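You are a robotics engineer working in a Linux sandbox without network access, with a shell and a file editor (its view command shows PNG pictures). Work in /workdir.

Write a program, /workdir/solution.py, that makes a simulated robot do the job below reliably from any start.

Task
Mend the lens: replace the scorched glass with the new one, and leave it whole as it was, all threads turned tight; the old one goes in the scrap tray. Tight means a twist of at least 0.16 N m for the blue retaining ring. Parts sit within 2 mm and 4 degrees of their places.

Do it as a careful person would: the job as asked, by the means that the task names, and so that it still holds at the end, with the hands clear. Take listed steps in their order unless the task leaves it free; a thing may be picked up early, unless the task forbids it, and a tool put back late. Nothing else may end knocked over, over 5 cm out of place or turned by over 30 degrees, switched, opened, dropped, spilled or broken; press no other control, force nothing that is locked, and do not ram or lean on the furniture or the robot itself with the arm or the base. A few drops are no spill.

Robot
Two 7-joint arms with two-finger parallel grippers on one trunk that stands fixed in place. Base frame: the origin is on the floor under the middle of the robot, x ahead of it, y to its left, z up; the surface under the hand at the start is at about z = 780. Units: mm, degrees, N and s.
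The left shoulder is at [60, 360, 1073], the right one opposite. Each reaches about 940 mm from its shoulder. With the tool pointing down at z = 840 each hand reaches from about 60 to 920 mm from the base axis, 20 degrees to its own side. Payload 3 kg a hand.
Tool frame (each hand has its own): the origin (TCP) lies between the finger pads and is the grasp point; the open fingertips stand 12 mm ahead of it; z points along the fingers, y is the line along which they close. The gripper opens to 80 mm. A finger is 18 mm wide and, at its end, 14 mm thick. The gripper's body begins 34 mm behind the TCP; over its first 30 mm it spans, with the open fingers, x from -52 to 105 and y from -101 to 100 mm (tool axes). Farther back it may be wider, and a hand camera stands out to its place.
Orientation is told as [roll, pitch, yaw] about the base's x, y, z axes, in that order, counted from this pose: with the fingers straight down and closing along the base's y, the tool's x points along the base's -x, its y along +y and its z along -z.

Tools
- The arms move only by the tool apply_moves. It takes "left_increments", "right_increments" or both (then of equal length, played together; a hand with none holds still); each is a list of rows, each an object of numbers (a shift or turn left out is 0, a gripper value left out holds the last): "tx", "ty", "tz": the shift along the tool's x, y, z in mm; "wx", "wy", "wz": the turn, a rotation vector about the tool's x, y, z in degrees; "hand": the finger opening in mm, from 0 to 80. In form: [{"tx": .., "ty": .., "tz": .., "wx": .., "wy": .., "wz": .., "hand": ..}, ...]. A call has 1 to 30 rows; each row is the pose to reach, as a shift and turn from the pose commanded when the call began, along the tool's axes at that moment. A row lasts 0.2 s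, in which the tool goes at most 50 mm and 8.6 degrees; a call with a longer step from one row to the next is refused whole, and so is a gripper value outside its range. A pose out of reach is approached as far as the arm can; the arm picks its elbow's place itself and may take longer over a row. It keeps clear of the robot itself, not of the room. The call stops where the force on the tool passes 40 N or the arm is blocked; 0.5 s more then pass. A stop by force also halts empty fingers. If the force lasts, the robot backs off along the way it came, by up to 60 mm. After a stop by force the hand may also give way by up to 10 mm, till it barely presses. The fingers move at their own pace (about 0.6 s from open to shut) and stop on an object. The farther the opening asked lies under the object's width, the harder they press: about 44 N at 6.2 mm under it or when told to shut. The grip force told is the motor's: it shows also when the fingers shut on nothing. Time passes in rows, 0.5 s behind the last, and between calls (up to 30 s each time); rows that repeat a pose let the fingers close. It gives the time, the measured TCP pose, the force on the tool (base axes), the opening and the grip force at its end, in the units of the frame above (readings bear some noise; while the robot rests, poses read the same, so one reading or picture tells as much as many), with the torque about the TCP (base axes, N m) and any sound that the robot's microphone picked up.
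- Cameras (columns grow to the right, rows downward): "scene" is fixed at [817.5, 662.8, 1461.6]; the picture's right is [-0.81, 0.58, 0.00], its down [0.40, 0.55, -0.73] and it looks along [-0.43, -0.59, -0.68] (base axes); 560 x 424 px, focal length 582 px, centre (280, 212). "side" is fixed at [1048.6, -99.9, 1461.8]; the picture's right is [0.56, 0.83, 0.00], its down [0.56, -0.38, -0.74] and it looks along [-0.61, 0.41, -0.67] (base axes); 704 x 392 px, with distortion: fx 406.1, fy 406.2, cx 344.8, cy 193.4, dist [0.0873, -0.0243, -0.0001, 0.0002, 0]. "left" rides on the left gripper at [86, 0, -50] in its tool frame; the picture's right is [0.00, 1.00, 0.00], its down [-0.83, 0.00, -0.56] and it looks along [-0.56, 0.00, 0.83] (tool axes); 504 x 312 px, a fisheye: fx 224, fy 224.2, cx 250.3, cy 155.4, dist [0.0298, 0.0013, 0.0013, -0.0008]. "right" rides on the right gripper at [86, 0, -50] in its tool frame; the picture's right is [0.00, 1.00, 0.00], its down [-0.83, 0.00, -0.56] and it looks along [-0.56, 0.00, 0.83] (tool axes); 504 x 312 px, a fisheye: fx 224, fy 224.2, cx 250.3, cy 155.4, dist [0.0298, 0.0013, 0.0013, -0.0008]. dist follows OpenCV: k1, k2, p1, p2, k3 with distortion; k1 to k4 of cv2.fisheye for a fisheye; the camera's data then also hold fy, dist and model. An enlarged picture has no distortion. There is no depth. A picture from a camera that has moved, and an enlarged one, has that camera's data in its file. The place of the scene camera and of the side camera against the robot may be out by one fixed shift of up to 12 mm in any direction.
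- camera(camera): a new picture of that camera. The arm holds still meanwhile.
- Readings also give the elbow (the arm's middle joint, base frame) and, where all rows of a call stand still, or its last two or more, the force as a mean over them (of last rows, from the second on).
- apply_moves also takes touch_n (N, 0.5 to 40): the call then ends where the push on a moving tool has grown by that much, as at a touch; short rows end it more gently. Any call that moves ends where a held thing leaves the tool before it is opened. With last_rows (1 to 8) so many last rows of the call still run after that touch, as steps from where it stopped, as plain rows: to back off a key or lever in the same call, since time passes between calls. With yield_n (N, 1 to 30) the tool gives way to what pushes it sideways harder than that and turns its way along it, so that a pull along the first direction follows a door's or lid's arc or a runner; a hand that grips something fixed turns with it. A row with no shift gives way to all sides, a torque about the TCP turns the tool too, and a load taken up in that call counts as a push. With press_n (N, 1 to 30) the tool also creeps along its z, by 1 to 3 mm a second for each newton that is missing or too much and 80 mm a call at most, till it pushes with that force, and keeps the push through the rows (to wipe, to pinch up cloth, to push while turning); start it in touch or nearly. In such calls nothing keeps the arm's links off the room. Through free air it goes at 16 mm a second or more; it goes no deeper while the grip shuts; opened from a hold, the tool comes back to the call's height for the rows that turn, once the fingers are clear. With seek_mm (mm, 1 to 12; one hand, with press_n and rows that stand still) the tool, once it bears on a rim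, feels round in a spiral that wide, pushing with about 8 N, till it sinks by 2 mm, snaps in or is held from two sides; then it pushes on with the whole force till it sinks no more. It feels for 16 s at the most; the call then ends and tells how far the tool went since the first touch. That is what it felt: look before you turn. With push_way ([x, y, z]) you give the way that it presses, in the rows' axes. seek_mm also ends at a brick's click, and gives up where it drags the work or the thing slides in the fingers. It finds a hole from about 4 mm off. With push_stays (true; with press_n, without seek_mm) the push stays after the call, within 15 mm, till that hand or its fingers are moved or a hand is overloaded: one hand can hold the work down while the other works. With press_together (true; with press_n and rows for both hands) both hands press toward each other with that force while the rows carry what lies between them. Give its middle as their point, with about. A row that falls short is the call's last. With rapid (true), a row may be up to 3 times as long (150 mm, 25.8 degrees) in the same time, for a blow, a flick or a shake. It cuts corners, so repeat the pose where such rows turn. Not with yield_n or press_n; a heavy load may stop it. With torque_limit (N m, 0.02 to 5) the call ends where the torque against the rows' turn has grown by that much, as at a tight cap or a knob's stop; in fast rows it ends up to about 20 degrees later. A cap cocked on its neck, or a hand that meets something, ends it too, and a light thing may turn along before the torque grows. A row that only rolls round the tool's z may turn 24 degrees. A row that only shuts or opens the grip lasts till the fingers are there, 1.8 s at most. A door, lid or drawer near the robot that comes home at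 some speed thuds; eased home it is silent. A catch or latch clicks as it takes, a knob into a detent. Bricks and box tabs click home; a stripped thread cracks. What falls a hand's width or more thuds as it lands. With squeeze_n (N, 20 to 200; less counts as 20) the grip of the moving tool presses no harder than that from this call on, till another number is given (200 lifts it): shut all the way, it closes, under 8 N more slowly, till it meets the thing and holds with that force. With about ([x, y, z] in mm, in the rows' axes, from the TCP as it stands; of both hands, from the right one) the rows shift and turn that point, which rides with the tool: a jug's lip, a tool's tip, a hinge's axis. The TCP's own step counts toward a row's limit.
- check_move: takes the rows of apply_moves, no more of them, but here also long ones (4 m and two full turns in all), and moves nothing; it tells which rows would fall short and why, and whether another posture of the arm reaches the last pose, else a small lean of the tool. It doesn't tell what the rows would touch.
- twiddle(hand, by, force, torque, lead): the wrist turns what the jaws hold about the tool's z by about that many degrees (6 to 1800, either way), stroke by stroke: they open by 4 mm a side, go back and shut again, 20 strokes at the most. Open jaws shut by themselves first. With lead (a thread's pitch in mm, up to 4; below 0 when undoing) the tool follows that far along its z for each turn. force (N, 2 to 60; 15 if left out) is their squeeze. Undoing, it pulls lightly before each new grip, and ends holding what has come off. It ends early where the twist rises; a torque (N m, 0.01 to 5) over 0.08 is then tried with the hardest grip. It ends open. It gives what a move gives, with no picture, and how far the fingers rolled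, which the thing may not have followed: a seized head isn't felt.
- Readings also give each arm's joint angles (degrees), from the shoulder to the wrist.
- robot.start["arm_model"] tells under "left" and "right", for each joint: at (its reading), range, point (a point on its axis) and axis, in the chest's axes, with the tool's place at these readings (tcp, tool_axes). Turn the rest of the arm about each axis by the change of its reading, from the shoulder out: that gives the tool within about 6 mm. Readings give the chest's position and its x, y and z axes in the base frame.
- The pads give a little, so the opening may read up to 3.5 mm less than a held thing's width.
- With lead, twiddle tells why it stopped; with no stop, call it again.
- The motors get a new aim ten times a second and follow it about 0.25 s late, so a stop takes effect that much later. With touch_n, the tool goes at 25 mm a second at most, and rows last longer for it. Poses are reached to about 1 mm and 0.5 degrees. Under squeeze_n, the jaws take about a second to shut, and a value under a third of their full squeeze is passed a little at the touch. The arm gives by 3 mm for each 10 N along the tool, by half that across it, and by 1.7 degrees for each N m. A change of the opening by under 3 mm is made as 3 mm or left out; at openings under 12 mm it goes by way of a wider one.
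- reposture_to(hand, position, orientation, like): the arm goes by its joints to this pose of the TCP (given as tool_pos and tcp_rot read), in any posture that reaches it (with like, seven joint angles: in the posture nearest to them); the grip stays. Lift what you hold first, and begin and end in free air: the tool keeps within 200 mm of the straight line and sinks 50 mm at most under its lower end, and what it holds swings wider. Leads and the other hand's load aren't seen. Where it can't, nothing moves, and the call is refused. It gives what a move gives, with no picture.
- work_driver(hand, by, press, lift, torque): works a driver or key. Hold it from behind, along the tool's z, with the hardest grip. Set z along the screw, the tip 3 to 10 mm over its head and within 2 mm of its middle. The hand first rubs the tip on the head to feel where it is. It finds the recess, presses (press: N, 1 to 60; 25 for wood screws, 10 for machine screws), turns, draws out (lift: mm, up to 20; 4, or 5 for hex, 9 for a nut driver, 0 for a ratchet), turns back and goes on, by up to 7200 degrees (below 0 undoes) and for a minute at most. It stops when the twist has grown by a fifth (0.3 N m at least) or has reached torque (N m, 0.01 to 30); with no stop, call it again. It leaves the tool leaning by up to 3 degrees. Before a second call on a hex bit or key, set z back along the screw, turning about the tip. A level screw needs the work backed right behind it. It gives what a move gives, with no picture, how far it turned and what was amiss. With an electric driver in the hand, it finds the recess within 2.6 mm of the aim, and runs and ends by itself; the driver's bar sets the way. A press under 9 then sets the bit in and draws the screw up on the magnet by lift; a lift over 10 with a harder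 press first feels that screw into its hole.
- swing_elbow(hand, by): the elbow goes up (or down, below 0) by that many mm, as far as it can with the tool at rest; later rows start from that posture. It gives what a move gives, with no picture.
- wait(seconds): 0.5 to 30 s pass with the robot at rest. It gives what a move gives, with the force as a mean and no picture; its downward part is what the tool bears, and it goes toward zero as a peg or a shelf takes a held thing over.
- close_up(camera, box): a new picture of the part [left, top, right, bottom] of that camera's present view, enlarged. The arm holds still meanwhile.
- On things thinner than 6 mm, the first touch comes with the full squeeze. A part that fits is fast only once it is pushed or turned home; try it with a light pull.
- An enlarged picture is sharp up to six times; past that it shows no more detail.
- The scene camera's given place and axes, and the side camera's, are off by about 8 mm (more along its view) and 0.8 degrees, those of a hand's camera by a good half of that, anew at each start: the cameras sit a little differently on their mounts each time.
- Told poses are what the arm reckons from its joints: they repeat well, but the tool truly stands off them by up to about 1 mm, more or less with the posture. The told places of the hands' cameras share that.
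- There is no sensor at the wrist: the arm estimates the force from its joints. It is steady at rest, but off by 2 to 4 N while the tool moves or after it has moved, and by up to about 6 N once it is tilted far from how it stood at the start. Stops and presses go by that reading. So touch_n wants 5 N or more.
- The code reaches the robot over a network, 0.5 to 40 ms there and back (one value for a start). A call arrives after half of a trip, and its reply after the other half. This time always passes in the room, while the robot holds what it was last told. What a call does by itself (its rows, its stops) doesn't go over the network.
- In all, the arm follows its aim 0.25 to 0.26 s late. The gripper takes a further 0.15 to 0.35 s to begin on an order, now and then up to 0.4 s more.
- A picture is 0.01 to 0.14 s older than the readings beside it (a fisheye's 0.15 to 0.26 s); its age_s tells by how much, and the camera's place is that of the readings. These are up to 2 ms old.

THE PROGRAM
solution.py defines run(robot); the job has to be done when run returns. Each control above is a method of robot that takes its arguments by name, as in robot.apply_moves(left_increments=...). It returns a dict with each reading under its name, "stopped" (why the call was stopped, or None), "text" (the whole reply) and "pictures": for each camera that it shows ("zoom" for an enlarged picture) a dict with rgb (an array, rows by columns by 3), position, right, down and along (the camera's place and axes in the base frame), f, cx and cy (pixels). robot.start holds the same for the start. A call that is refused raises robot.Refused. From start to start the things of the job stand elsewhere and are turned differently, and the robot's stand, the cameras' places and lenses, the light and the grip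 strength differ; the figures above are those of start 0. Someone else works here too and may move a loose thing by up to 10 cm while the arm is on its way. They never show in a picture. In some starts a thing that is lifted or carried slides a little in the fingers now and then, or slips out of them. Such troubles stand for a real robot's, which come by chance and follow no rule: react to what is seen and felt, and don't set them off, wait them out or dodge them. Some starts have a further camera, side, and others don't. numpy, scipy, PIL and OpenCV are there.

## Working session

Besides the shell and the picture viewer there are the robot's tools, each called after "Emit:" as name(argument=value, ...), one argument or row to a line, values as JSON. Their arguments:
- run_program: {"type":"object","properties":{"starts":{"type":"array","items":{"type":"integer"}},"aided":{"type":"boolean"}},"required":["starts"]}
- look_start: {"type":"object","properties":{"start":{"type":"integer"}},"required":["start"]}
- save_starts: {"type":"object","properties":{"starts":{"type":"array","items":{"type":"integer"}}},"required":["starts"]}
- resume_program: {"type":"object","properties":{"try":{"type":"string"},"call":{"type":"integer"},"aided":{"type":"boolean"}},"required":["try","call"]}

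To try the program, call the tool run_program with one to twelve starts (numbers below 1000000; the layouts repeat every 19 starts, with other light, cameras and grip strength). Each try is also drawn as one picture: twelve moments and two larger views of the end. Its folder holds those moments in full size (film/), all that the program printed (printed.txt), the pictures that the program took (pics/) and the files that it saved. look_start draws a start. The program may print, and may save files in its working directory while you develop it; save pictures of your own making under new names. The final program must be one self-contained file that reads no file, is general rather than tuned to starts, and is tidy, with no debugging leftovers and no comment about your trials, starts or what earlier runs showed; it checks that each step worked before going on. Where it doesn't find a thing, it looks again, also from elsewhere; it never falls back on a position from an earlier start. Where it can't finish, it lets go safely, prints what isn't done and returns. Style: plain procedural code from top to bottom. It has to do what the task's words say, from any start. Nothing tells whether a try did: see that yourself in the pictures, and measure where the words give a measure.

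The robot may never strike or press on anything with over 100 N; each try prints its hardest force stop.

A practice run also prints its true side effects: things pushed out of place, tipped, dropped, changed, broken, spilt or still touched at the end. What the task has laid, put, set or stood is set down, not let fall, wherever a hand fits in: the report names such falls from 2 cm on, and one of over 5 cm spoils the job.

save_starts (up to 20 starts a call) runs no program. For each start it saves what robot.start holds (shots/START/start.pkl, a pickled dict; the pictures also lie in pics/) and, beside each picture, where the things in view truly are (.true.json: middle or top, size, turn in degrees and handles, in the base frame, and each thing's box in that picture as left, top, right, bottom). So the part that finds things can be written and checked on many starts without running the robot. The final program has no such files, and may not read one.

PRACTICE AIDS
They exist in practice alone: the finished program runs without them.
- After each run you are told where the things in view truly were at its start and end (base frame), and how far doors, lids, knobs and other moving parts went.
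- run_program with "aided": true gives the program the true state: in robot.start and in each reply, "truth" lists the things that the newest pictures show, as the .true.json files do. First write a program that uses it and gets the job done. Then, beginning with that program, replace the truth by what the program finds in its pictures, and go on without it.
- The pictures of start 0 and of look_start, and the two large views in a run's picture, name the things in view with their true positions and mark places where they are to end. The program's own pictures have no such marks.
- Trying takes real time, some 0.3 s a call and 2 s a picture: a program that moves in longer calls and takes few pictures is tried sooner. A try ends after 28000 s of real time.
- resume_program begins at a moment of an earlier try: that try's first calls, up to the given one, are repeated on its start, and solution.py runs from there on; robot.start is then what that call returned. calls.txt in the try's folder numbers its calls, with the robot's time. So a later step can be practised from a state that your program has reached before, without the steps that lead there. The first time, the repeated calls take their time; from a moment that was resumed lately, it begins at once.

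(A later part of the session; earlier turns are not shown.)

View /tmp/m1.png

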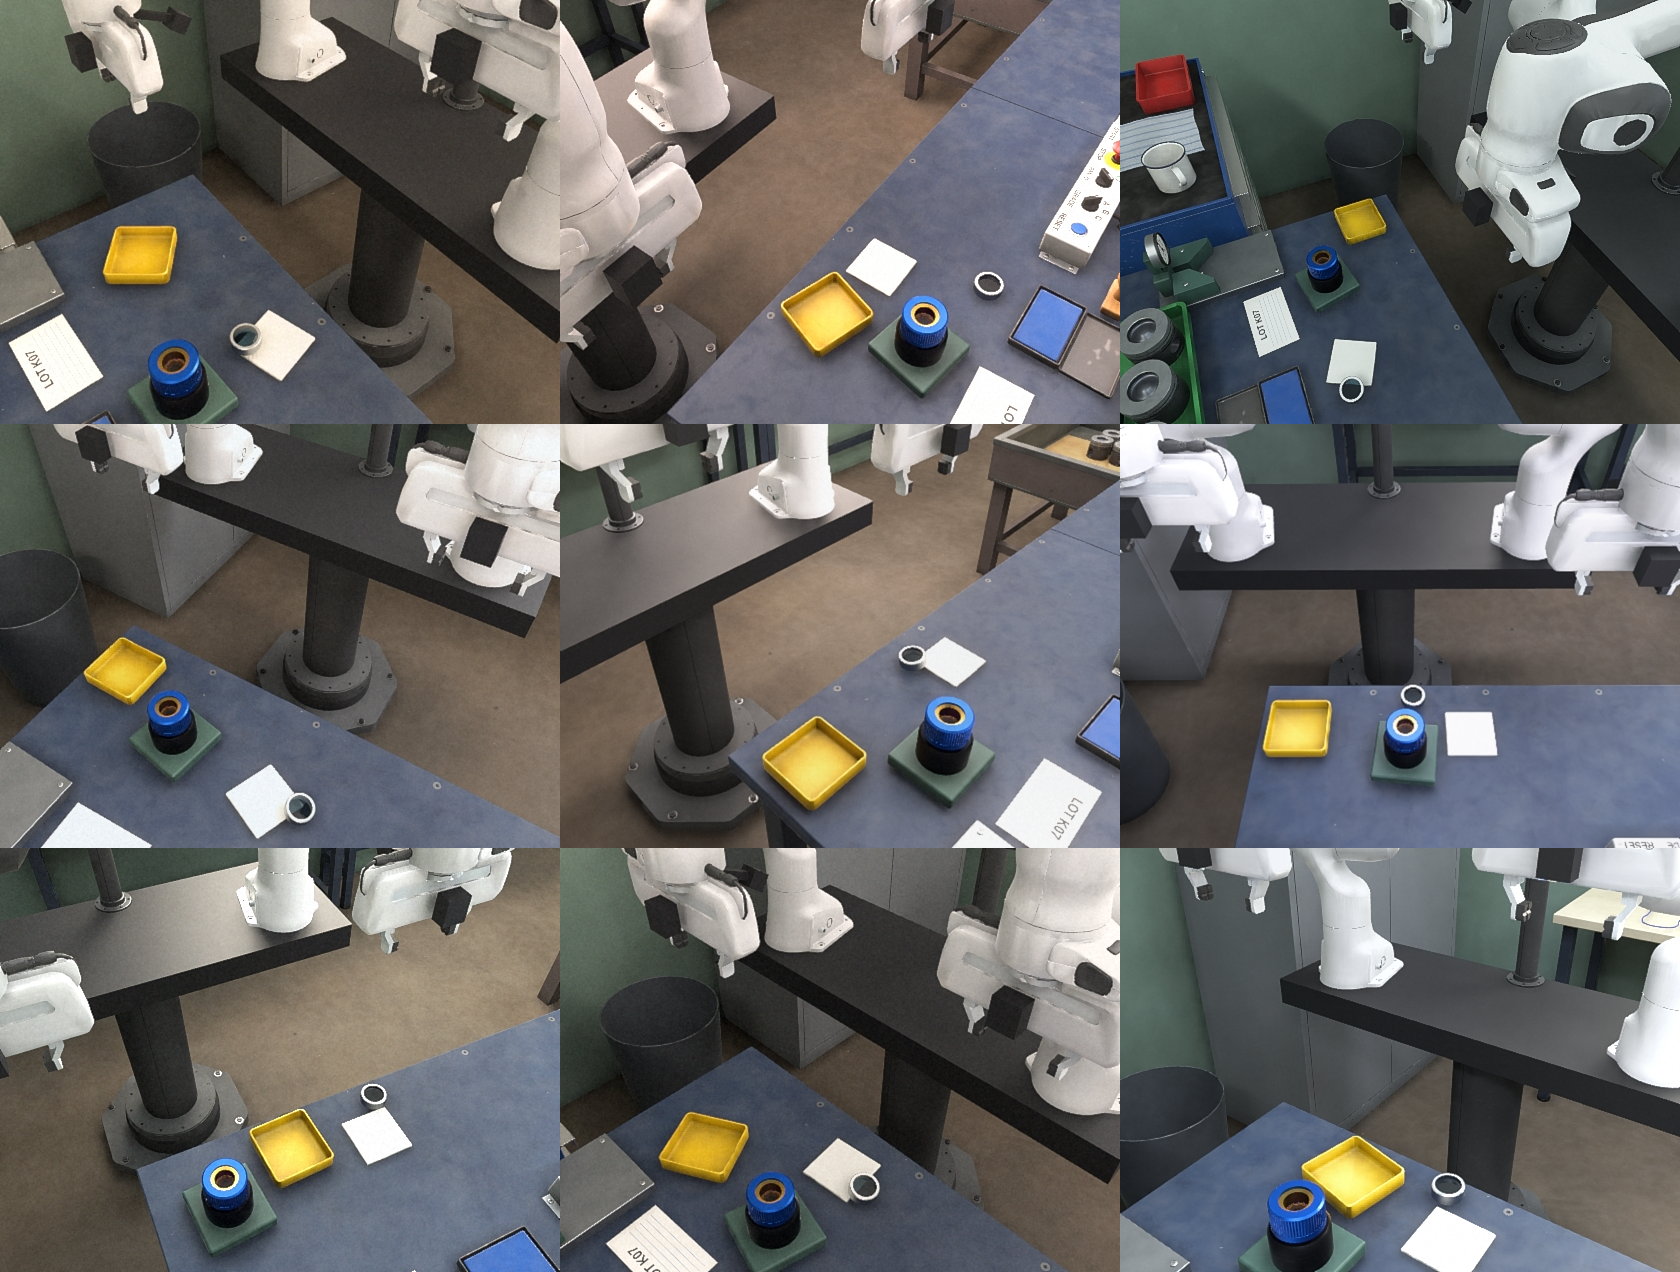

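```bash
mkdir -p /workdir/dev; cd /workdir; cat > dev/base.py <<'E'
import numpy as np, cv2, pickle
from scipy.spatial.transform import Rotation as Rot
R0=np.diag([-1.,1,-1])
def rot_of(rpy): return Rot.from_euler('xyz',rpy,degrees=True).as_matrix()@R0
S={}
def note(r):
    S['r']=r
    return r
def pose(h):
    r=S['r']; return np.array(r[h+'_tool_pos'],float), rot_of(r[h+'_tcp_rot'])
def brief(tag,h):
    r=S['r']
    print(tag,'t',r['time'],r[h+'_tool_pos'],r[h+'_tcp_rot'],'F',r[h+'_contact_force'],'M',r[h+'_moment'],'gap',r[h+'_finger_gap'],r[h+'_gripper_force'],'stop',r['stopped'])
def goto(robot,h,p,R=None,hand=None,step=40,astep=8,hold=0,**kw):
    p0,Ra=pose(h)
    if R is None: R=Ra
    d=Ra.T@(np.array(p,float)-p0); w=Rot.from_matrix(Ra.T@R).as_rotvec(degrees=True)
    n=int(max(1,np.ceil(np.linalg.norm(d)/step),np.ceil(np.linalg.norm(w)/astep)))
    n=min(n,30-hold)
    rows=[]
    for i in list(range(1,n+1))+[n]*hold:
        k=i/n
        row=dict(zip(('tx','ty','tz','wx','wy','wz'),[float(x) for x in np.r_[d*k,w*k]]))
        if hand is not None: row['hand']=hand
        rows.append(row)
    return note(robot.apply_moves(**{h+'_increments':rows},**kw))
def truth(r,name):
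    for o in r['truth']:
        if o['name']==name: return o
def project(c,P):
    P=np.atleast_2d(P)-c['position']
    x,y,z=P@c['right'],P@c['down'],P@c['along']
    fy=c.get('fy',c['f'])
    if c.get('model')=='fisheye':
        r=np.hypot(x,y)+1e-12; t=np.arctan2(r,z); k=c['dist']
        td=t*(1+k[0]*t**2+k[1]*t**4+k[2]*t**6+k[3]*t**8)
        return np.c_[c['cx']+c['f']*x/r*td,c['cy']+fy*y/r*td]
    return np.c_[c['cx']+c['f']*x/z,c['cy']+fy*y/z]
def zoom(robot,cam,c,P,half,name=None):
    u,v=project(c,P)[0]
    H,W=c['rgb'].shape[:2]
    box=[int(max(0,u-half)),int(max(0,v-half)),int(min(W,u+half)),int(min(H,v+half))]
    r=note(robot.close_up(camera=cam,box=box))
    z=r['pictures']['zoom']
    if name:
        cv2.imwrite(name+'.png',z['rgb'][:,:,::-1]); pickle.dump(z,open(name+'.pkl','wb'))
    print(name,box,{k:(v if k!='rgb' else v.shape) for k,v in z.items()})
    return z
E
cat > dev/e1.py <<'E'
def run(robot):
    r=note(robot.start)
    print(type(r['truth']), r['truth'])
    B=np.array(truth(r,'lens barrel')['centre']); N=np.array(truth(r,'new glass')['centre'])
    h='left'
    r=goto(robot,h,[B[0],B[1],960],rot_of([0,0,0]))
    print(r['text']); print(r.keys(), r['pictures'].keys())
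    c=note(robot.camera(camera=h))['pictures'][h]
    print(S['r']['text'])
    zoom(robot,h,c,[B[0],B[1],860],70,'z_top')
    print(S['r']['text'])
    r=goto(robot,h,[B[0]+20,B[1],905],rot_of([0,0,0]))
    c=note(robot.camera(camera=h))['pictures'][h]
    zoom(robot,h,c,[B[0],B[1],870],75,'z_top2')
    r=goto(robot,h,[B[0]-40,B[1],920],rot_of([0,0,0]))
    r=goto(robot,h,[B[0]-70,B[1],870],rot_of([0,0,0]))
    c=note(robot.camera(camera=h))['pictures'][h]
    zoom(robot,h,c,[B[0],B[1],840],70,'z_side')
    r=goto(robot,h,[B[0]-70,B[1],950],rot_of([0,0,0]))
    r=goto(robot,h,[N[0],N[1],950],rot_of([0,0,0]))
    r=goto(robot,h,[N[0],N[1],850],rot_of([0,0,0]))
    c=note(robot.camera(camera=h))['pictures'][h]
    zoom(robot,h,c,N,50,'z_new')
    r=goto(robot,h,[N[0],N[1],1000],rot_of([0,0,0]))
E
cat dev/base.py dev/e1.py > solution.py
```

```text
(no output)
```

Emit:
run_program(
  starts=[1],
  aided=true,
)

```text
start 1: the program crashed; ended at 2 s after 3 calls; force stops 0; side effects: none; picture: runs/002_start1/film.png
truly, at the start (base frame, mm): lens barrel middle [734.0, 122.0, 817.0], turned -101.0 degrees; new glass middle [766.0, 273.0, 788.0], turned 125.0 degrees; brass pressure ring middle [734.0, 122.0, 866.0], turned -101.0 degrees; blue retaining ring middle [734.0, 122.0, 861.0], turned -101.0 degrees; scorched glass middle [734.0, 122.0, 856.0], turned -101.0 degrees; lens scrap top [600.0, 94.0, 784.0], turned -108.0 degrees; white optics pad middle [615.0, 215.0, 782.0], turned -90.0 degrees; scrap tray middle [600.0, 94.0, 792.0], turned -108.0 degrees; blue reset button middle [838.0, 419.0, 826.0], slid to -0.0 (shut 0.0, open 2.0); grade dial middle [835.0, 478.0, 834.0], turned to -45.0 degrees (shut -45.0, open 45.0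); extractor switch middle [835.0, 543.0, 834.0], turned to 40.0 degrees (shut -40.0, open 40.0); keyboard drawer middle [658.0, 380.0, 650.0], slid to 0.0 (shut 0.0, open 240.0)
truly, at the end (base frame, mm): lens barrel middle [734.0, 122.0, 817.0], turned -101.0 degrees; new glass middle [766.0, 273.0, 788.0], turned 125.0 degrees; brass pressure ring middle [734.0, 122.0, 866.0], turned -101.0 degrees; blue retaining ring middle [734.0, 122.0, 861.0], turned -101.0 degrees; scorched glass middle [734.0, 122.0, 856.0], turned -101.0 degrees; lens scrap top [600.0, 94.0, 784.0], turned -108.0 degrees; white lot card middle [855.0, 90.0, 781.0], turned -87.0 degrees; scrap tray middle [600.0, 94.0, 792.0], turned -108.0 degrees; white optics pad middle [615.0, 215.0, 782.0], turned -90.0 degrees; ink pad middle [900.0, 260.0, 788.0], turned -90.0 degrees; gauge needle middle [996.0, -60.0, 903.0], turned to -0.0 degrees (shut 0.0, open 342.0); blue reset button middle [838.0, 419.0, 826.0], slid to -0.0 (shut 0.0, open 2.0); rubber stamp middle [930.0, 359.0, 819.0], turned -90.0 degrees; dark piston middle [1053.0, 170.0, 822.0], turned -15.0 degrees; dark piston middle [1053.0, 68.0, 822.0], turned 60.0 degrees; dark piston middle [1053.0, 272.0, 822.0], turned -90.0 degrees
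truly, parts that move: blue reset button slides from 0 (shut) to 2 (open) mm: -0 at the start, -0 to -0 on the way, -0 at the end; grade dial turns from -45 (shut) to 45 (open) degrees: -45 at the start, -45 to -45 on the way, -45 at the end; extractor switch turns from -40 (shut) to 40 (open) degrees: 40 at the start, 40 to 40 on the way, 40 at the end; keyboard drawer slides from 0 (shut) to 240 (open) mm: 0 at the start, 0 to 0 on the way, 0 at the end; gauge needle turns from 0 (shut) to 342 (open) degrees: -0 at the start, -0 to -0 on the way, -0 at the end
 [[835.0, 543.0, 840.0]], 'moves': 'turns', 'axis': [0.0, 0.0, -1.0], 'pivot': [835.0, 543.0, 826.0], 'now': 40.0, 'shut_open': [-40.0, 40.0]}, {'name': 'keyboard drawer', 'centre': [658.0, 380.0, 650.0], 'handles': [[516.0, 380.0, 652.0]], 'moves': 'slides', 'axis': [-1.0, 0.0, 0.0], 'now': 0.0, 'shut_open': [0.0, 240.0]}]
time: 2.4
left_tool_pos: [733.9, 121.8, 960.1]
left_tcp_rot: [0.1, 0.1, 0.0]
left_contact_force: [-1.5, 2.4, 4.1]
left_moment: [-0.22, -0.13, -0.05]
left_finger_gap: 80.1
left_gripper_force: 0.0
left_joint angles: [13.6, 36.0, 7.7, 83.1, -5.2, 61.3, 22.4]
left_elbow: [301.9, 290.1, 1280.0]
right_tool_pos: [538.1, -130.6, 1057.2]
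right_tcp_rot: [0.0, -0.1, 0.0]
right_contact_force: [1.5, 2.7, -1.0]
right_moment: [-0.28, 0.25, 0.05]
right_finger_gap: 80.1
right_gripper_force: 0.1
right_joint angles: [21.0, -2.1, 4.5, 123.2, 0.2, 58.8, 25.5]
right_elbow: [124.1, -329.0, 1392.0]
left joints allow a turn about the tool's z of: [250.0, -110.0]
chest position: [-0.2, 0.2, 1073.0]
chest axes: [[1.0, -0.0001, 0.0002], [0.0001, 1.0, -0.0002], [-0.0002, 0.0002, 1.0]]
dict_keys(['stopped', 'text', 'time', 'left_tool_pos', 'left_tcp_rot', 'left_contact_force', 'left_moment', 'left_finger_gap', 'left_gripper_force', 'left_joint angles', 'left_elbow', 'right_tool_pos', 'right_tcp_rot', 'right_contact_force', 'right_moment', 'right_finger_gap', 'right_gripper_force', 'right_joint angles', 'right_elbow', "left joints allow a turn about the tool's z of", 'chest position', 'chest axes', 'truth', 'pictures']) dict_keys([])
taken
z_top [181, 66, 321, 206] {'position': array([ 648.8,  121. , 1010.8]), 'right': array([0.0012, 1.    , 0.0012]), 'down': array([ 0.8269, -0.0016,  0.5623]), 'along': array([ 5.623e-01,  3.000e-04, -8.269e-01]), 'f': 742.7, 'cx': 249.1, 'cy': 324.8, 'age_s': 0.233, 'rgb': (504, 504, 3)}
3.32 times; it has an f, cx and cy of its own
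Traceback (most recent call last):
  File "solution.py", line 60, in run
    r=goto(robot,h,[B[0]+20,B[1],905],rot_of([0,0,0]))
  File "solution.py", line 15, in goto
    p0,Ra=pose(h)
          ~~~~^^^
  File "solution.py", line 10, in pose
    r=S['r']; return np.array(r[h+'_tool_pos'],float), rot_of(r[h+'_tcp_rot'])
                              ~^^^^^^^^^^^^^^^
KeyError: 'left_tool_pos'
```

```bash
cd /workdir; python3 - <<'E'
s=open('dev/base.py').read()
s=s.replace("""    S['r']=r
    return r""","""    if 'left_tool_pos' in r: S['r']=r
    return r""")
open('dev/base.py','w').write(s)
E
cat dev/base.py dev/e1.py > solution.py
```

```text
(no output)
```

Emit:
run_program(
  starts=[1],
  aided=true,
)

```text
start 1: the program ran to its end; ended at 10 s after 16 calls; force stops 0; side effects: none; picture: runs/003_start1/film.png
truly, at the start (base frame, mm): lens barrel middle [734.0, 122.0, 817.0], turned -101.0 degrees; new glass middle [766.0, 273.0, 788.0], turned 125.0 degrees; brass pressure ring middle [734.0, 122.0, 866.0], turned -101.0 degrees; blue retaining ring middle [734.0, 122.0, 861.0], turned -101.0 degrees; scorched glass middle [734.0, 122.0, 856.0], turned -101.0 degrees; lens scrap top [600.0, 94.0, 784.0], turned -108.0 degrees; white optics pad middle [615.0, 215.0, 782.0], turned -90.0 degrees; scrap tray middle [600.0, 94.0, 792.0], turned -108.0 degrees; blue reset button middle [838.0, 419.0, 826.0], slid to -0.0 (shut 0.0, open 2.0); grade dial middle [835.0, 478.0, 834.0], turned to -45.0 degrees (shut -45.0, open 45.0); extractor switch middle [835.0, 543.0, 834.0], turned to 40.0 degrees (shut -40.0, open 40.0); keyboard drawer middle [658.0, 380.0, 650.0], slid to 0.0 (shut 0.0, open 240.0)
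truly, at the end (base frame, mm): lens barrel middle [734.0, 122.0, 817.0], turned -101.0 degrees; new glass middle [766.0, 273.0, 788.0], turned 125.0 degrees; brass pressure ring middle [734.0, 122.0, 866.0], turned -101.0 degrees; blue retaining ring middle [734.0, 122.0, 861.0], turned -101.0 degrees; scorched glass middle [734.0, 122.0, 856.0], turned -101.0 degrees; lens scrap top [600.0, 94.0, 784.0], turned -108.0 degrees; blue reset button middle [838.0, 419.0, 826.0], slid to -0.0 (shut 0.0, open 2.0); ink pad middle [900.0, 260.0, 788.0], turned -90.0 degrees; rubber stamp middle [930.0, 359.0, 819.0], turned -90.0 degrees; white optics pad middle [615.0, 215.0, 782.0], turned -90.0 degrees; grade dial middle [835.0, 478.0, 834.0], turned to -45.0 degrees (shut -45.0, open 45.0); white lot card middle [855.0, 90.0, 781.0], turned -87.0 degrees; small cleaning brush middle [940.0, 450.0, 797.0], turned -90.0 degrees; extractor switch middle [835.0, 543.0, 834.0], turned to 40.0 degrees (shut -40.0, open 40.0); scrap tray middle [600.0, 94.0, 792.0], turned -108.0 degrees; dark piston middle [1053.0, 272.0, 822.0], turned -90.0 degrees
truly, parts that move: blue reset button slides from 0 (shut) to 2 (open) mm: -0 at the start, -0 to -0 on the way, -0 at the end; grade dial turns from -45 (shut) to 45 (open) degrees: -45 at the start, -45 to -45 on the way, -45 at the end; extractor switch turns from -40 (shut) to 40 (open) degrees: 40 at the start, 40 to 40 on the way, 40 at the end; keyboard drawer slides from 0 (shut) to 240 (open) mm: 0 at the start, 0 to 0 on the way, 0 at the end; gauge needle turns from 0 (shut) to 342 (open) degrees: -0 at the start, -0 to -0 on the way, -0 at the end; gauge plunger slides from 0 (shut) to 10 (open) mm: -0 at the start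, -0 to -0 on the way, -0 at the end
ft_gripper_force: 0.0
left_joint angles: [13.6, 36.0, 7.7, 83.1, -5.2, 61.3, 22.4]
left_elbow: [301.9, 290.1, 1280.0]
right_tool_pos: [538.1, -130.6, 1057.2]
right_tcp_rot: [0.0, -0.1, 0.0]
right_contact_force: [1.5, 2.7, -1.0]
right_moment: [-0.28, 0.25, 0.05]
right_finger_gap: 80.1
right_gripper_force: 0.1
right_joint angles: [21.0, -2.1, 4.5, 123.2, 0.2, 58.8, 25.5]
right_elbow: [124.1, -329.0, 1392.0]
left joints allow a turn about the tool's z of: [250.0, -110.0]
chest position: [-0.2, 0.2, 1073.0]
chest axes: [[1.0, -0.0001, 0.0002], [0.0001, 1.0, -0.0002], [-0.0002, 0.0002, 1.0]]
z_top [181, 66, 321, 206] {'position': array([ 648.8,  121. , 1010.9]), 'right': array([0.0011, 1.    , 0.0013]), 'down': array([ 0.8269, -0.0016,  0.5623]), 'along': array([ 5.623e-01,  4.000e-04, -8.269e-01]), 'f': 742.7, 'cx': 249.1, 'cy': 324.8, 'age_s': 0.223, 'rgb': (504, 504, 3)}
time: 2.4
left_tool_pos: [733.9, 121.8, 960.1]
left_tcp_rot: [0.1, 0.1, 0.0]
left_contact_force: [-1.5, 2.4, 4.1]
left_moment: [-0.22, -0.13, -0.05]
left_finger_gap: 80.1
left_gripper_force: 0.0
left_joint angles: [13.6, 36.0, 7.7, 83.1, -5.2, 61.3, 22.4]
left_elbow: [301.9, 290.1, 1280.0]
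right_tool_pos: [538.1, -130.6, 1057.2]
right_tcp_rot: [0.0, -0.1, 0.0]
right_contact_force: [1.5, 2.7, -1.0]
right_moment: [-0.28, 0.25, 0.05]
right_finger_gap: 80.1
right_gripper_force: 0.1
right_joint angles: [21.0, -2.1, 4.5, 123.2, 0.2, 58.8, 25.5]
right_elbow: [124.1, -329.0, 1392.0]
left joints allow a turn about the tool's z of: [250.0, -110.0]
chest position: [-0.2, 0.2, 1073.0]
chest axes: [[1.0, -0.0001, 0.0002], [0.0001, 1.0, -0.0002], [-0.0002, 0.0002, 1.0]]
z_top2 [177, 91, 327, 241] {'position': array([668.9, 121.2, 956.2]), 'right': array([ 2.1e-03,  1.0e+00, -7.0e-04]), 'down': array([ 0.8263, -0.0013,  0.5632]), 'along': array([ 0.5632, -0.0018, -0.8263]), 'f': 693.1, 'cx': 245.7, 'cy': 213.9, 'age_s': 0.223, 'rgb': (504, 504, 3)}
z_side [182, 197, 322, 312] {'position': array([577.7, 120.7, 920.6]), 'right': array([ 1.9e-03,  1.0e+00, -9.0e-04]), 'down': array([ 0.8257, -0.001 ,  0.5642]), 'along': array([ 0.5641, -0.0018, -0.8257]), 'f': 659.7, 'cx': 245.2, 'cy': -92.3, 'age_s': 0.234, 'rgb': (504, 504, 3)}
z_new [200, 116, 300, 216] {'position': array([680.4, 273.3, 900.5]), 'right': array([ 1.9e-03,  1.0e+00, -2.0e-04]), 'down': array([ 0.8262, -0.0016,  0.5634]), 'along': array([ 0.5634, -0.0013, -0.8262]), 'f': 1086.0, 'cx': 253.3, 'cy': 197.2, 'age_s': 0.221, 'rgb': (504, 504, 3)}
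```

```bash
cd /workdir; ls -R runs/003_start1; cat runs/003_start1/calls.txt; cat > mont.py <<'E'
import sys,cv2,numpy as np
out=sys.argv[1]; cols=int(sys.argv[2]); sz=int(sys.argv[3]); ims=[]
for f in sys.argv[4:]:
    i=cv2.imread(f); k=sz/max(i.shape[:2]); i=cv2.resize(i,None,fx=k,fy=k,interpolation=cv2.INTER_CUBIC if k>1 else cv2.INTER_AREA)
    cv2.putText(i,f.split('/')[-1][:30],(3,12),0,0.4,(0,255,255),1); ims.append(i)
H=max(i.shape[0] for i in ims); W=max(i.shape[1] for i in ims)
ims=[cv2.copyMakeBorder(i,0,H-i.shape[0],0,W-i.shape[1],0) for i in ims]
while len(ims)%cols: ims.append(np.zeros_like(ims[0]))
cv2.imwrite(out,np.vstack([np.hstack(ims[i:i+cols]) for i in range(0,len(ims),cols)]))
E
python3 mont.py /tmp/m.png 2 700 runs/003_start1/z_*.png
```

```text
runs/003_start1:
calls.txt
film
film.png
pics
printed.txt
solution.py
z_new.pkl
z_new.png
z_side.pkl
z_side.png
z_top.pkl
z_top.png
z_top2.pkl
z_top2.png

runs/003_start1/film:
00_0s.png
01_0s.png
02_5s.png
03_5s.png
04_5s.png
05_5s.png
06_10s.png
07_10s.png
08_10s.png
09_10s.png
10_10s.png
11_10s.png

runs/003_start1/pics:
000_left.json
000_left.png
000_right.json
000_right.png
000_scene.json
000_scene.png
000_side.json
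000_side.png
002_left.json
002_left.png
003_zoom.json
003_zoom.png
005_left.json
005_left.png
006_zoom.json
006_zoom.png
010_left.json
010_left.png
011_zoom.json
011_zoom.png
015_left.json
015_left.png
016_zoom.json
016_zoom.png
1 2.4 s apply_moves
2 2.4 s camera
3 2.4 s close_up
4 3.4 s apply_moves
5 3.4 s camera
6 3.4 s close_up
7 4.3 s apply_moves
8 5.3 s apply_moves
9 5.3 s camera
10 5.3 s close_up
11 6.5 s apply_moves
12 8.0 s apply_moves
13 9.1 s apply_moves
14 9.1 s camera
15 9.1 s close_up
16 10.5 s apply_moves
```

View /tmp/m.png

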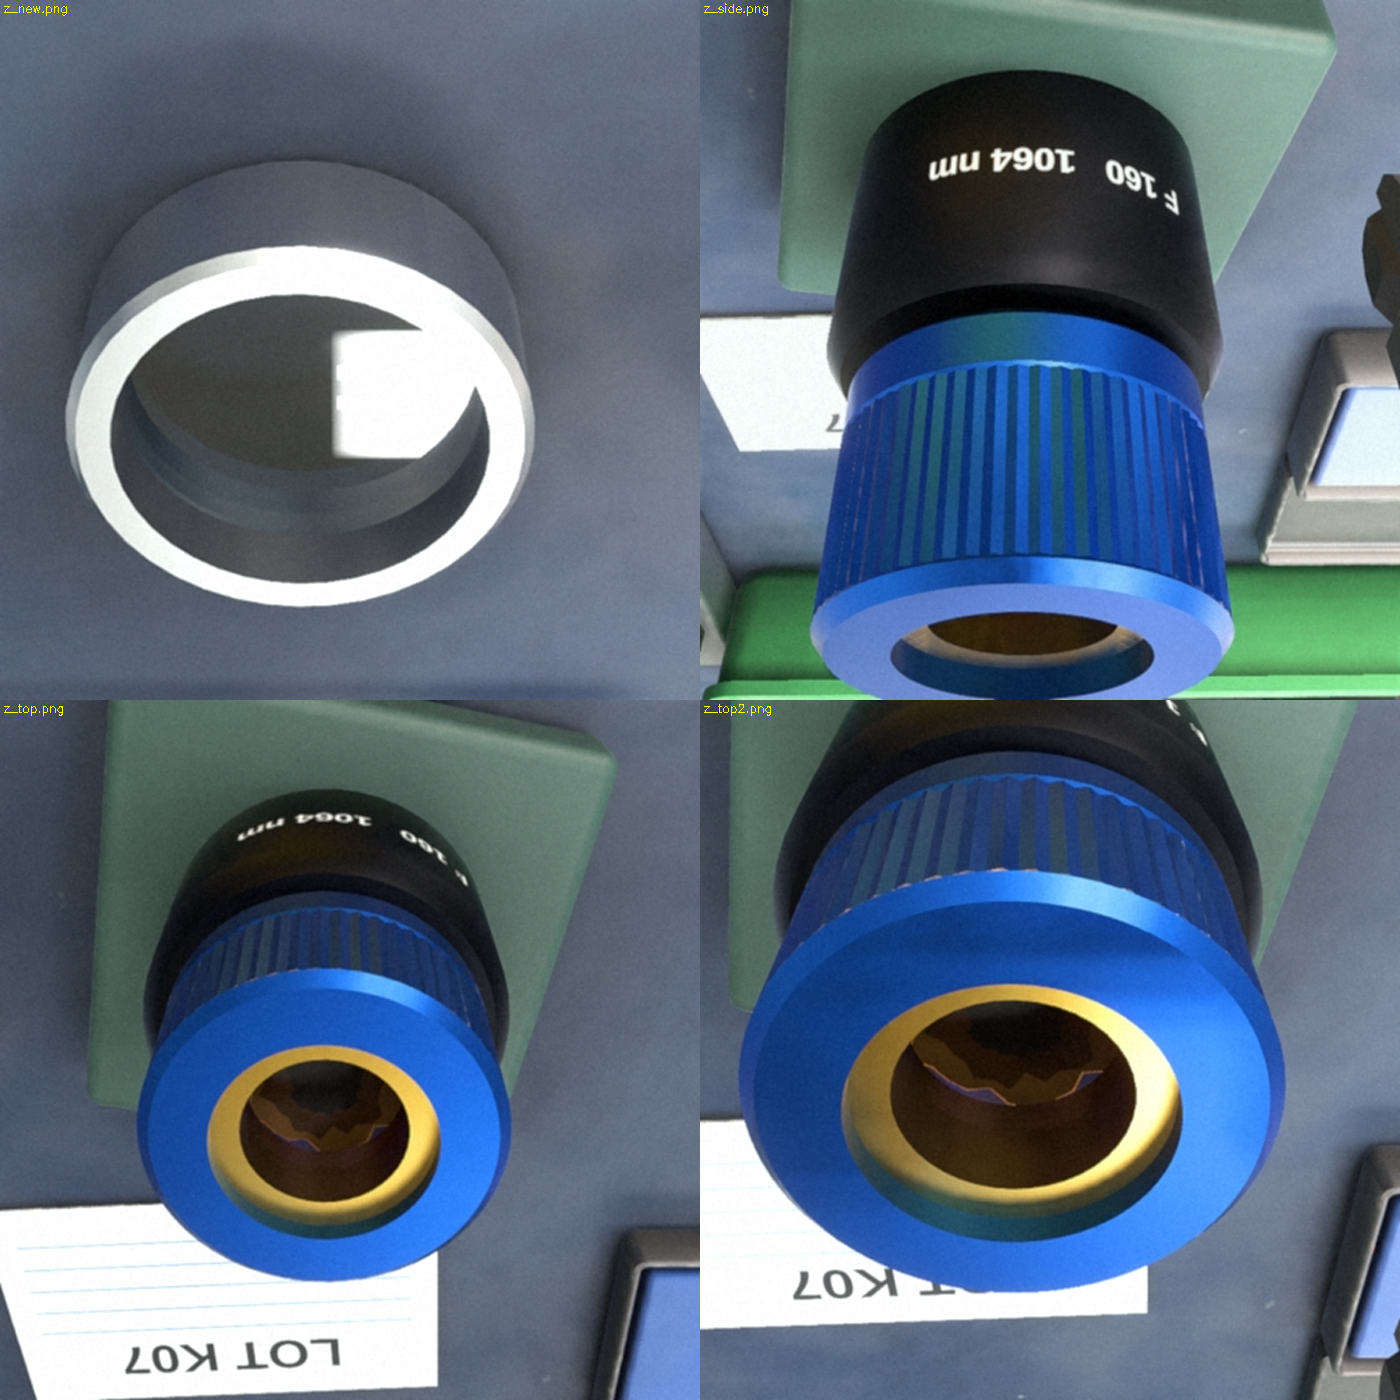

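```bash
cd /workdir; cat > dev/e2.py <<'E'
def tr(robot,names=('blue retaining ring','lens barrel','brass pressure ring','scorched glass')):
    r=robot.camera(camera='scene')
    for n in names:
        o=truth(r,n)
        if o: print('     ',n,o['centre'],o['yaw'],o['tilt'],o['foot_top_z'])
def extra(r):
    print('   TEXT:',[l for l in r['text'].split('\n') if not l.startswith(('left_','right_','chest','time'))])
def run(robot):
    r=note(robot.start)
    B=np.array(truth(r,'lens barrel')['centre']); N=np.array(truth(r,'new glass')['centre'])
    h='left'
    goto(robot,h,[B[0],B[1],930],rot_of([0,0,0]))
    goto(robot,h,[B[0],B[1],866],rot_of([0,0,0]),step=15,hold=2); brief('down',h)
    goto(robot,h,[B[0],B[1],866],rot_of([0,0,0]),hand=0,hold=6,squeeze_n=40); brief('shut',h)
    tr(robot)
    for i in range(8):
        r=note(robot.twiddle(hand=h,by=-180,force=30,lead=-2)); brief('tw',h); extra(r); tr(robot)
        if r[h+'_finger_gap']<60: break
    p,R=pose(h)
    goto(robot,h,p+[0,0,40],step=5,hold=2); brief('lift',h); tr(robot)
E
cat dev/base.py dev/e2.py > solution.py
```

```text
(no output)
```

Emit:
run_program(
  starts=[1],
  aided=true,
)

```text
start 1: the program ran to its end; ended at 130 s after 18 calls; force stops 0; side effects: lens nut is still touched; picture: runs/004_start1/film.png
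truly, at the start (base frame, mm): lens barrel middle [734.0, 122.0, 817.0], turned -101.0 degrees; new glass middle [766.0, 273.0, 788.0], turned 125.0 degrees; brass pressure ring middle [734.0, 122.0, 866.0], turned -101.0 degrees; blue retaining ring middle [734.0, 122.0, 861.0], turned -101.0 degrees; scorched glass middle [734.0, 122.0, 856.0], turned -101.0 degrees; lens scrap top [600.0, 94.0, 784.0], turned -108.0 degrees; white optics pad middle [615.0, 215.0, 782.0], turned -90.0 degrees; scrap tray middle [600.0, 94.0, 792.0], turned -108.0 degrees; blue reset button middle [838.0, 419.0, 826.0], slid to -0.0 (shut 0.0, open 2.0); grade dial middle [835.0, 478.0, 834.0], turned to -45.0 degrees (shut -45.0, open 45.0); extractor switch middle [835.0, 543.0, 834.0], turned to 40.0 degrees (shut -40.0, open 40.0); keyboard drawer middle [658.0, 380.0, 650.0], slid to 0.0 (shut 0.0, open 240.0)
truly, at the end (base frame, mm): lens barrel middle [735.0, 122.0, 817.0], turned -101.0 degrees; new glass middle [766.0, 273.0, 788.0], turned 125.0 degrees; brass pressure ring middle [734.0, 122.0, 866.0], turned -101.0 degrees; blue retaining ring middle [734.0, 122.0, 911.0], turned -100.0 degrees; scorched glass middle [734.0, 122.0, 856.0], turned -101.0 degrees; lens scrap top [600.0, 94.0, 784.0], turned -108.0 degrees; white lot card middle [855.0, 90.0, 781.0], turned -87.0 degrees; scrap tray middle [600.0, 94.0, 792.0], turned -108.0 degrees; white optics pad middle [615.0, 215.0, 782.0], turned -90.0 degrees; ink pad middle [900.0, 260.0, 788.0], turned -90.0 degrees; rubber stamp middle [930.0, 359.0, 819.0], turned -90.0 degrees; blue reset button middle [838.0, 419.0, 826.0], slid to -0.0 (shut 0.0, open 2.0); dark piston middle [1053.0, 170.0, 822.0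], turned -15.0 degrees; dark piston middle [1053.0, 68.0, 822.0], turned 60.0 degrees; dark piston middle [1053.0, 272.0, 822.0], turned -90.0 degrees; keyboard drawer middle [658.0, 380.0, 650.0], slid to 0.0 (shut 0.0, open 240.0)
truly, parts that move: blue reset button slides from 0 (shut) to 2 (open) mm: -0 at the start, -0 to -0 on the way, -0 at the end; grade dial turns from -45 (shut) to 45 (open) degrees: -45 at the start, -45 to -45 on the way, -45 at the end; extractor switch turns from -40 (shut) to 40 (open) degrees: 40 at the start, 40 to 40 on the way, 40 at the end; keyboard drawer slides from 0 (shut) to 240 (open) mm: 0 at the start, 0 to 0 on the way, 0 at the end
aining ring [734.0, 122.0, 862.0] -101.0 0 [845.0, 879.0]
      lens barrel [734.0, 122.0, 817.0] -101.0 0 [780.0, 854.0]
      brass pressure ring [734.0, 122.0, 866.0] -101.0 0 [859.0, 874.0]
      scorched glass [734.0, 122.0, 856.0] -101.0 0 [848.0, 864.0]
tw t 66.6 [734.1, 122.0, 867.9] [0.3, 0.8, 0.6] F [-0.8, 1.6, 2.6] M [-0.21, -0.2, 0.02] gap 71.9 0.1 stop None
   TEXT: ['fingers rolled: -180.0', 'strokes: 3']
      blue retaining ring [735.0, 122.0, 863.0] 79.0 0 [846.0, 879.0]
      lens barrel [735.0, 122.0, 817.0] -101.0 0 [780.0, 854.0]
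      brass pressure ring [734.0, 122.0, 866.0] -101.0 0 [859.0, 874.0]
      scorched glass [734.0, 122.0, 856.0] -101.0 0 [848.0, 864.0]
tw t 87.4 [734.8, 121.8, 868.3] [-0.9, 1.2, 0.9] F [-0.5, 0.9, 1.6] M [-0.11, -0.11, 0.03] gap 71.9 0.1 stop None
   TEXT: ['fingers rolled: -180.0', 'strokes: 3']
      blue retaining ring [735.0, 122.0, 863.0] -100.0 0 [846.0, 880.0]
      lens barrel [735.0, 122.0, 817.0] -101.0 0 [780.0, 854.0]
      brass pressure ring [734.0, 122.0, 866.0] -101.0 0 [859.0, 874.0]
      scorched glass [734.0, 122.0, 856.0] -101.0 0 [848.0, 864.0]
tw t 108.5 [733.8, 121.9, 869.2] [-0.8, 1.1, 1.1] F [-0.2, 0.7, 1.5] M [-0.04, 0.0, 0.0] gap 71.9 0.0 stop None
   TEXT: ['fingers rolled: -180.0', 'strokes: 3']
      blue retaining ring [735.0, 122.0, 864.0] 80.0 0 [847.0, 881.0]
      lens barrel [735.0, 122.0, 817.0] -101.0 0 [780.0, 854.0]
      brass pressure ring [734.0, 122.0, 866.0] -101.0 0 [859.0, 874.0]
      scorched glass [734.0, 122.0, 856.0] -101.0 0 [848.0, 864.0]
tw t 127.7 [734.6, 121.6, 876.1] [-0.8, 0.9, 1.1] F [0.2, 2.1, -0.6] M [-0.27, -0.1, 0.01] gap 57.0 30.2 stop it has come off its thread and is still held
   TEXT: ['fingers rolled: -180.0', 'strokes: 3', 'stopped: it has come off its thread and is still held']
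      blue retaining ring [735.0, 122.0, 871.0] -100.0 0 [854.0, 888.0]
      lens barrel [735.0, 122.0, 817.0] -101.0 0 [780.0, 854.0]
      brass pressure ring [734.0, 122.0, 866.0] -101.0 0 [859.0, 874.0]
      scorched glass [734.0, 122.0, 856.0] -101.0 0 [848.0, 864.0]
lift t 130.2 [734.5, 121.7, 916.1] [-0.8, 0.9, 1.1] F [0.9, 0.7, -0.7] M [-0.08, 0.08, -0.03] gap 57.0 29.5 stop None
      blue retaining ring [734.0, 122.0, 911.0] -100.0 0 [894.0, 928.0]
      lens barrel [735.0, 122.0, 817.0] -101.0 0 [780.0, 854.0]
      brass pressure ring [734.0, 122.0, 866.0] -101.0 0 [859.0, 874.0]
      scorched glass [734.0, 122.0, 856.0] -101.0 0 [848.0, 864.0]
```

```bash
cd /workdir; cat $(ls -d runs/* | tail -1)/printed.txt
```

```text
down t 4.3 [734.0, 122.2, 865.8] [0.0, 0.0, 0.0] F [-1.1, -0.1, 2.2] M [-0.07, -0.17, 0.12] gap 80.1 0.0 stop None
shut t 6.6 [734.6, 122.1, 866.1] [0.0, 0.0, 0.1] F [2.3, 1.1, 2.0] M [-0.09, -0.11, 0.07] gap 57.0 30.1 stop None
      blue retaining ring [734.0, 122.0, 861.0] -101.0 0 [844.0, 878.0]
      lens barrel [734.0, 122.0, 817.0] -101.0 0 [780.0, 854.0]
      brass pressure ring [734.0, 122.0, 866.0] -101.0 0 [859.0, 874.0]
      scorched glass [734.0, 122.0, 856.0] -101.0 0 [848.0, 864.0]
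tw t 26.6 [734.7, 121.9, 867.0] [0.3, -0.1, 0.1] F [1.0, 0.7, 1.6] M [-0.1, -0.08, -0.07] gap 71.9 0.0 stop None
   TEXT: ['fingers rolled: -180.0', 'strokes: 3']
      blue retaining ring [734.0, 122.0, 862.0] 79.0 0 [845.0, 878.0]
      lens barrel [734.0, 122.0, 817.0] -101.0 0 [780.0, 854.0]
      brass pressure ring [734.0, 122.0, 866.0] -101.0 0 [859.0, 874.0]
      scorched glass [734.0, 122.0, 856.0] -101.0 0 [848.0, 864.0]
tw t 46.6 [735.1, 122.1, 867.4] [0.6, 0.2, 0.3] F [-0.5, 1.0, 3.6] M [-0.15, -0.21, 0.12] gap 71.9 0.0 stop None
   TEXT: ['fingers rolled: -180.0', 'strokes: 3']
      blue retaining ring [734.0, 122.0, 862.0] -101.0 0 [845.0, 879.0]
      lens barrel [734.0, 122.0, 817.0] -101.0 0 [780.0, 854.0]
      brass pressure ring [734.0, 122.0, 866.0] -101.0 0 [859.0, 874.0]
      scorched glass [734.0, 122.0, 856.0] -101.0 0 [848.0, 864.0]
tw t 66.6 [734.1, 122.0, 867.9] [0.3, 0.8, 0.6] F [-0.8, 1.6, 2.6] M [-0.21, -0.2, 0.02] gap 71.9 0.1 stop None
   TEXT: ['fingers rolled: -180.0', 'strokes: 3']
      blue retaining ring [735.0, 122.0, 863.0] 79.0 0 [846.0, 879.0]
      lens barrel [735.0, 122.0, 817.0] -101.0 0 [780.0, 854.0]
      brass pressure ring [734.0, 122.0, 866.0] -101.0 0 [859.0, 874.0]
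      scorched glass [734.0, 122.0, 856.0] -101.0 0 [848.0, 864.0]
tw t 87.4 [734.8, 121.8, 868.3] [-0.9, 1.2, 0.9] F [-0.5, 0.9, 1.6] M [-0.11, -0.11, 0.03] gap 71.9 0.1 stop None
   TEXT: ['fingers rolled: -180.0', 'strokes: 3']
      blue retaining ring [735.0, 122.0, 863.0] -100.0 0 [846.0, 880.0]
      lens barrel [735.0, 122.0, 817.0] -101.0 0 [780.0, 854.0]
      brass pressure ring [734.0, 122.0, 866.0] -101.0 0 [859.0, 874.0]
      scorched glass [734.0, 122.0, 856.0] -101.0 0 [848.0, 864.0]
tw t 108.5 [733.8, 121.9, 869.2] [-0.8, 1.1, 1.1] F [-0.2, 0.7, 1.5] M [-0.04, 0.0, 0.0] gap 71.9 0.0 stop None
   TEXT: ['fingers rolled: -180.0', 'strokes: 3']
      blue retaining ring [735.0, 122.0, 864.0] 80.0 0 [847.0, 881.0]
      lens barrel [735.0, 122.0, 817.0] -101.0 0 [780.0, 854.0]
      brass pressure ring [734.0, 122.0, 866.0] -101.0 0 [859.0, 874.0]
      scorched glass [734.0, 122.0, 856.0] -101.0 0 [848.0, 864.0]
tw t 127.7 [734.6, 121.6, 876.1] [-0.8, 0.9, 1.1] F [0.2, 2.1, -0.6] M [-0.27, -0.1, 0.01] gap 57.0 30.2 stop it has come off its thread and is still held
   TEXT: ['fingers rolled: -180.0', 'strokes: 3', 'stopped: it has come off its thread and is still held']
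      blue retaining ring [735.0, 122.0, 871.0] -100.0 0 [854.0, 888.0]
      lens barrel [735.0, 122.0, 817.0] -101.0 0 [780.0, 854.0]
      brass pressure ring [734.0, 122.0, 866.0] -101.0 0 [859.0, 874.0]
      scorched glass [734.0, 122.0, 856.0] -101.0 0 [848.0, 864.0]
lift t 130.2 [734.5, 121.7, 916.1] [-0.8, 0.9, 1.1] F [0.9, 0.7, -0.7] M [-0.08, 0.08, -0.03] gap 57.0 29.5 stop None
      blue retaining ring [734.0, 122.0, 911.0] -100.0 0 [894.0, 928.0]
      lens barrel [735.0, 122.0, 817.0] -101.0 0 [780.0, 854.0]
      brass pressure ring [734.0, 122.0, 866.0] -101.0 0 [859.0, 874.0]
      scorched glass [734.0, 122.0, 856.0] -101.0 0 [848.0, 864.0]
```

```bash
cd /workdir; tail -5 runs/004_start1/calls.txt; cat >> dev/base.py <<'E'
def tr(robot,names=('blue retaining ring','lens barrel','brass pressure ring','scorched glass','new glass'),cam='scene'):
    r=robot.camera(camera=cam)
    for n in names:
        o=truth(r,n)
        if o: print('     ',n,o['centre'],o['yaw'],o['tilt'],o['foot_top_z'])
def extra(r):
    print('   TEXT:',[l for l in r['text'].split('\n') if not l.startswith(('left_','right_','chest','time'))])
def snap(robot,h,P,half,name):
    c=robot.camera(camera=h)['pictures'][h]
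    return zoom(robot,h,c,P,half,name)
E
sed -i 's/^    print(name,box.*$//' dev/base.py
cat > dev/e3.py <<'E'
def run(robot):
    note(robot.wait(seconds=0.5))
    B=np.array([734.5,122]); h='left'; D=rot_of([0,0,0])
    snap(robot,h,pose(h)[0],80,'a_held_blue')
    goto(robot,h,[*B,950],D)
    goto(robot,h,[650,340,950],D)
    goto(robot,h,[650,340,815],D)
    r=goto(robot,h,[650,340,795],D,step=2,touch_n=6); brief('set',h); extra(r)
    goto(robot,h,pose(h)[0],hand=80,hold=4); brief('open',h)
    goto(robot,h,[650,340,860],D); tr(robot)
    snap(robot,h,[650,340,800],60,'b_blue_table')
    goto(robot,h,[650,340,950],D)
    goto(robot,h,[*B,930],D)
    snap(robot,h,[*B,865],60,'c_brass_top')
    goto(robot,h,[B[0]-70,B[1],930],D)
    goto(robot,h,[B[0]-50,B[1],865],D)
    snap(robot,h,[*B,855],55,'d_brass_side')
    goto(robot,h,[B[0]-50,B[1],930],D)
    goto(robot,h,[*B,930],D,hand=60)
    goto(robot,h,[*B,878],D,step=15,hold=2); brief('down',h)
    snap(robot,h,[*B,865],60,'e_brass_pre')
    goto(robot,h,[*B,878],D,hand=0,hold=7,squeeze_n=25); brief('shut',h)
    goto(robot,h,[*B,900],D,step=5); brief('up',h); tr(robot)
    snap(robot,h,[*B,880],70,'f_brass_held')
    goto(robot,h,[*B,950],D)
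    goto(robot,h,[740,370,950],D)
    goto(robot,h,[740,370,810],D)
    r=goto(robot,h,[740,370,790],D,step=2,touch_n=6); brief('set',h); extra(r)
    goto(robot,h,pose(h)[0],hand=70,hold=4); brief('open',h)
    goto(robot,h,[740,370,850],D); tr(robot)
    snap(robot,h,[740,370,790],50,'g_brass_table')
    goto(robot,h,[740,370,950],D)
    goto(robot,h,[*B,920],D)
    snap(robot,h,[*B,855],60,'h_old_top')
    goto(robot,h,[*B,868],D,step=15,hold=2,hand=60); brief('down',h)
    goto(robot,h,[*B,868],D,hand=0,hold=7,squeeze_n=25); brief('shut',h)
    goto(robot,h,[*B,890],D,step=5); brief('up',h); tr(robot)
    snap(robot,h,[*B,870],70,'i_old_held')
    goto(robot,h,[*B,950],D)
    goto(robot,h,[600,94,950],D)
    goto(robot,h,[600,94,815],D)
    r=goto(robot,h,[600,94,795],D,step=2,touch_n=6); brief('set',h); extra(r)
    goto(robot,h,pose(h)[0],hand=52,hold=4); brief('open',h)
    goto(robot,h,[600,94,860],D); tr(robot)
    snap(robot,h,[600,94,790],80,'j_old_tray')
    goto(robot,h,[600,94,950],D,hand=80)
    goto(robot,h,[*B,920],D)
    snap(robot,h,[*B,850],60,'k_barrel_top')
    goto(robot,h,[B[0]+50,B[1],900],D)
    snap(robot,h,[*B,850],70,'l_barrel_top2')
    goto(robot,h,[B[0]-50,B[1],900],D)
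    goto(robot,h,[B[0]-50,B[1],850],D)
    snap(robot,h,[*B,845],55,'m_barrel_side')
    goto(robot,h,[B[0]-50,B[1],950],D)
E
cat dev/base.py dev/e3.py > solution.py
```

```text
14 108.5 s camera
15 127.7 s twiddle
16 127.7 s camera
17 130.2 s apply_moves
18 130.3 s camera
```

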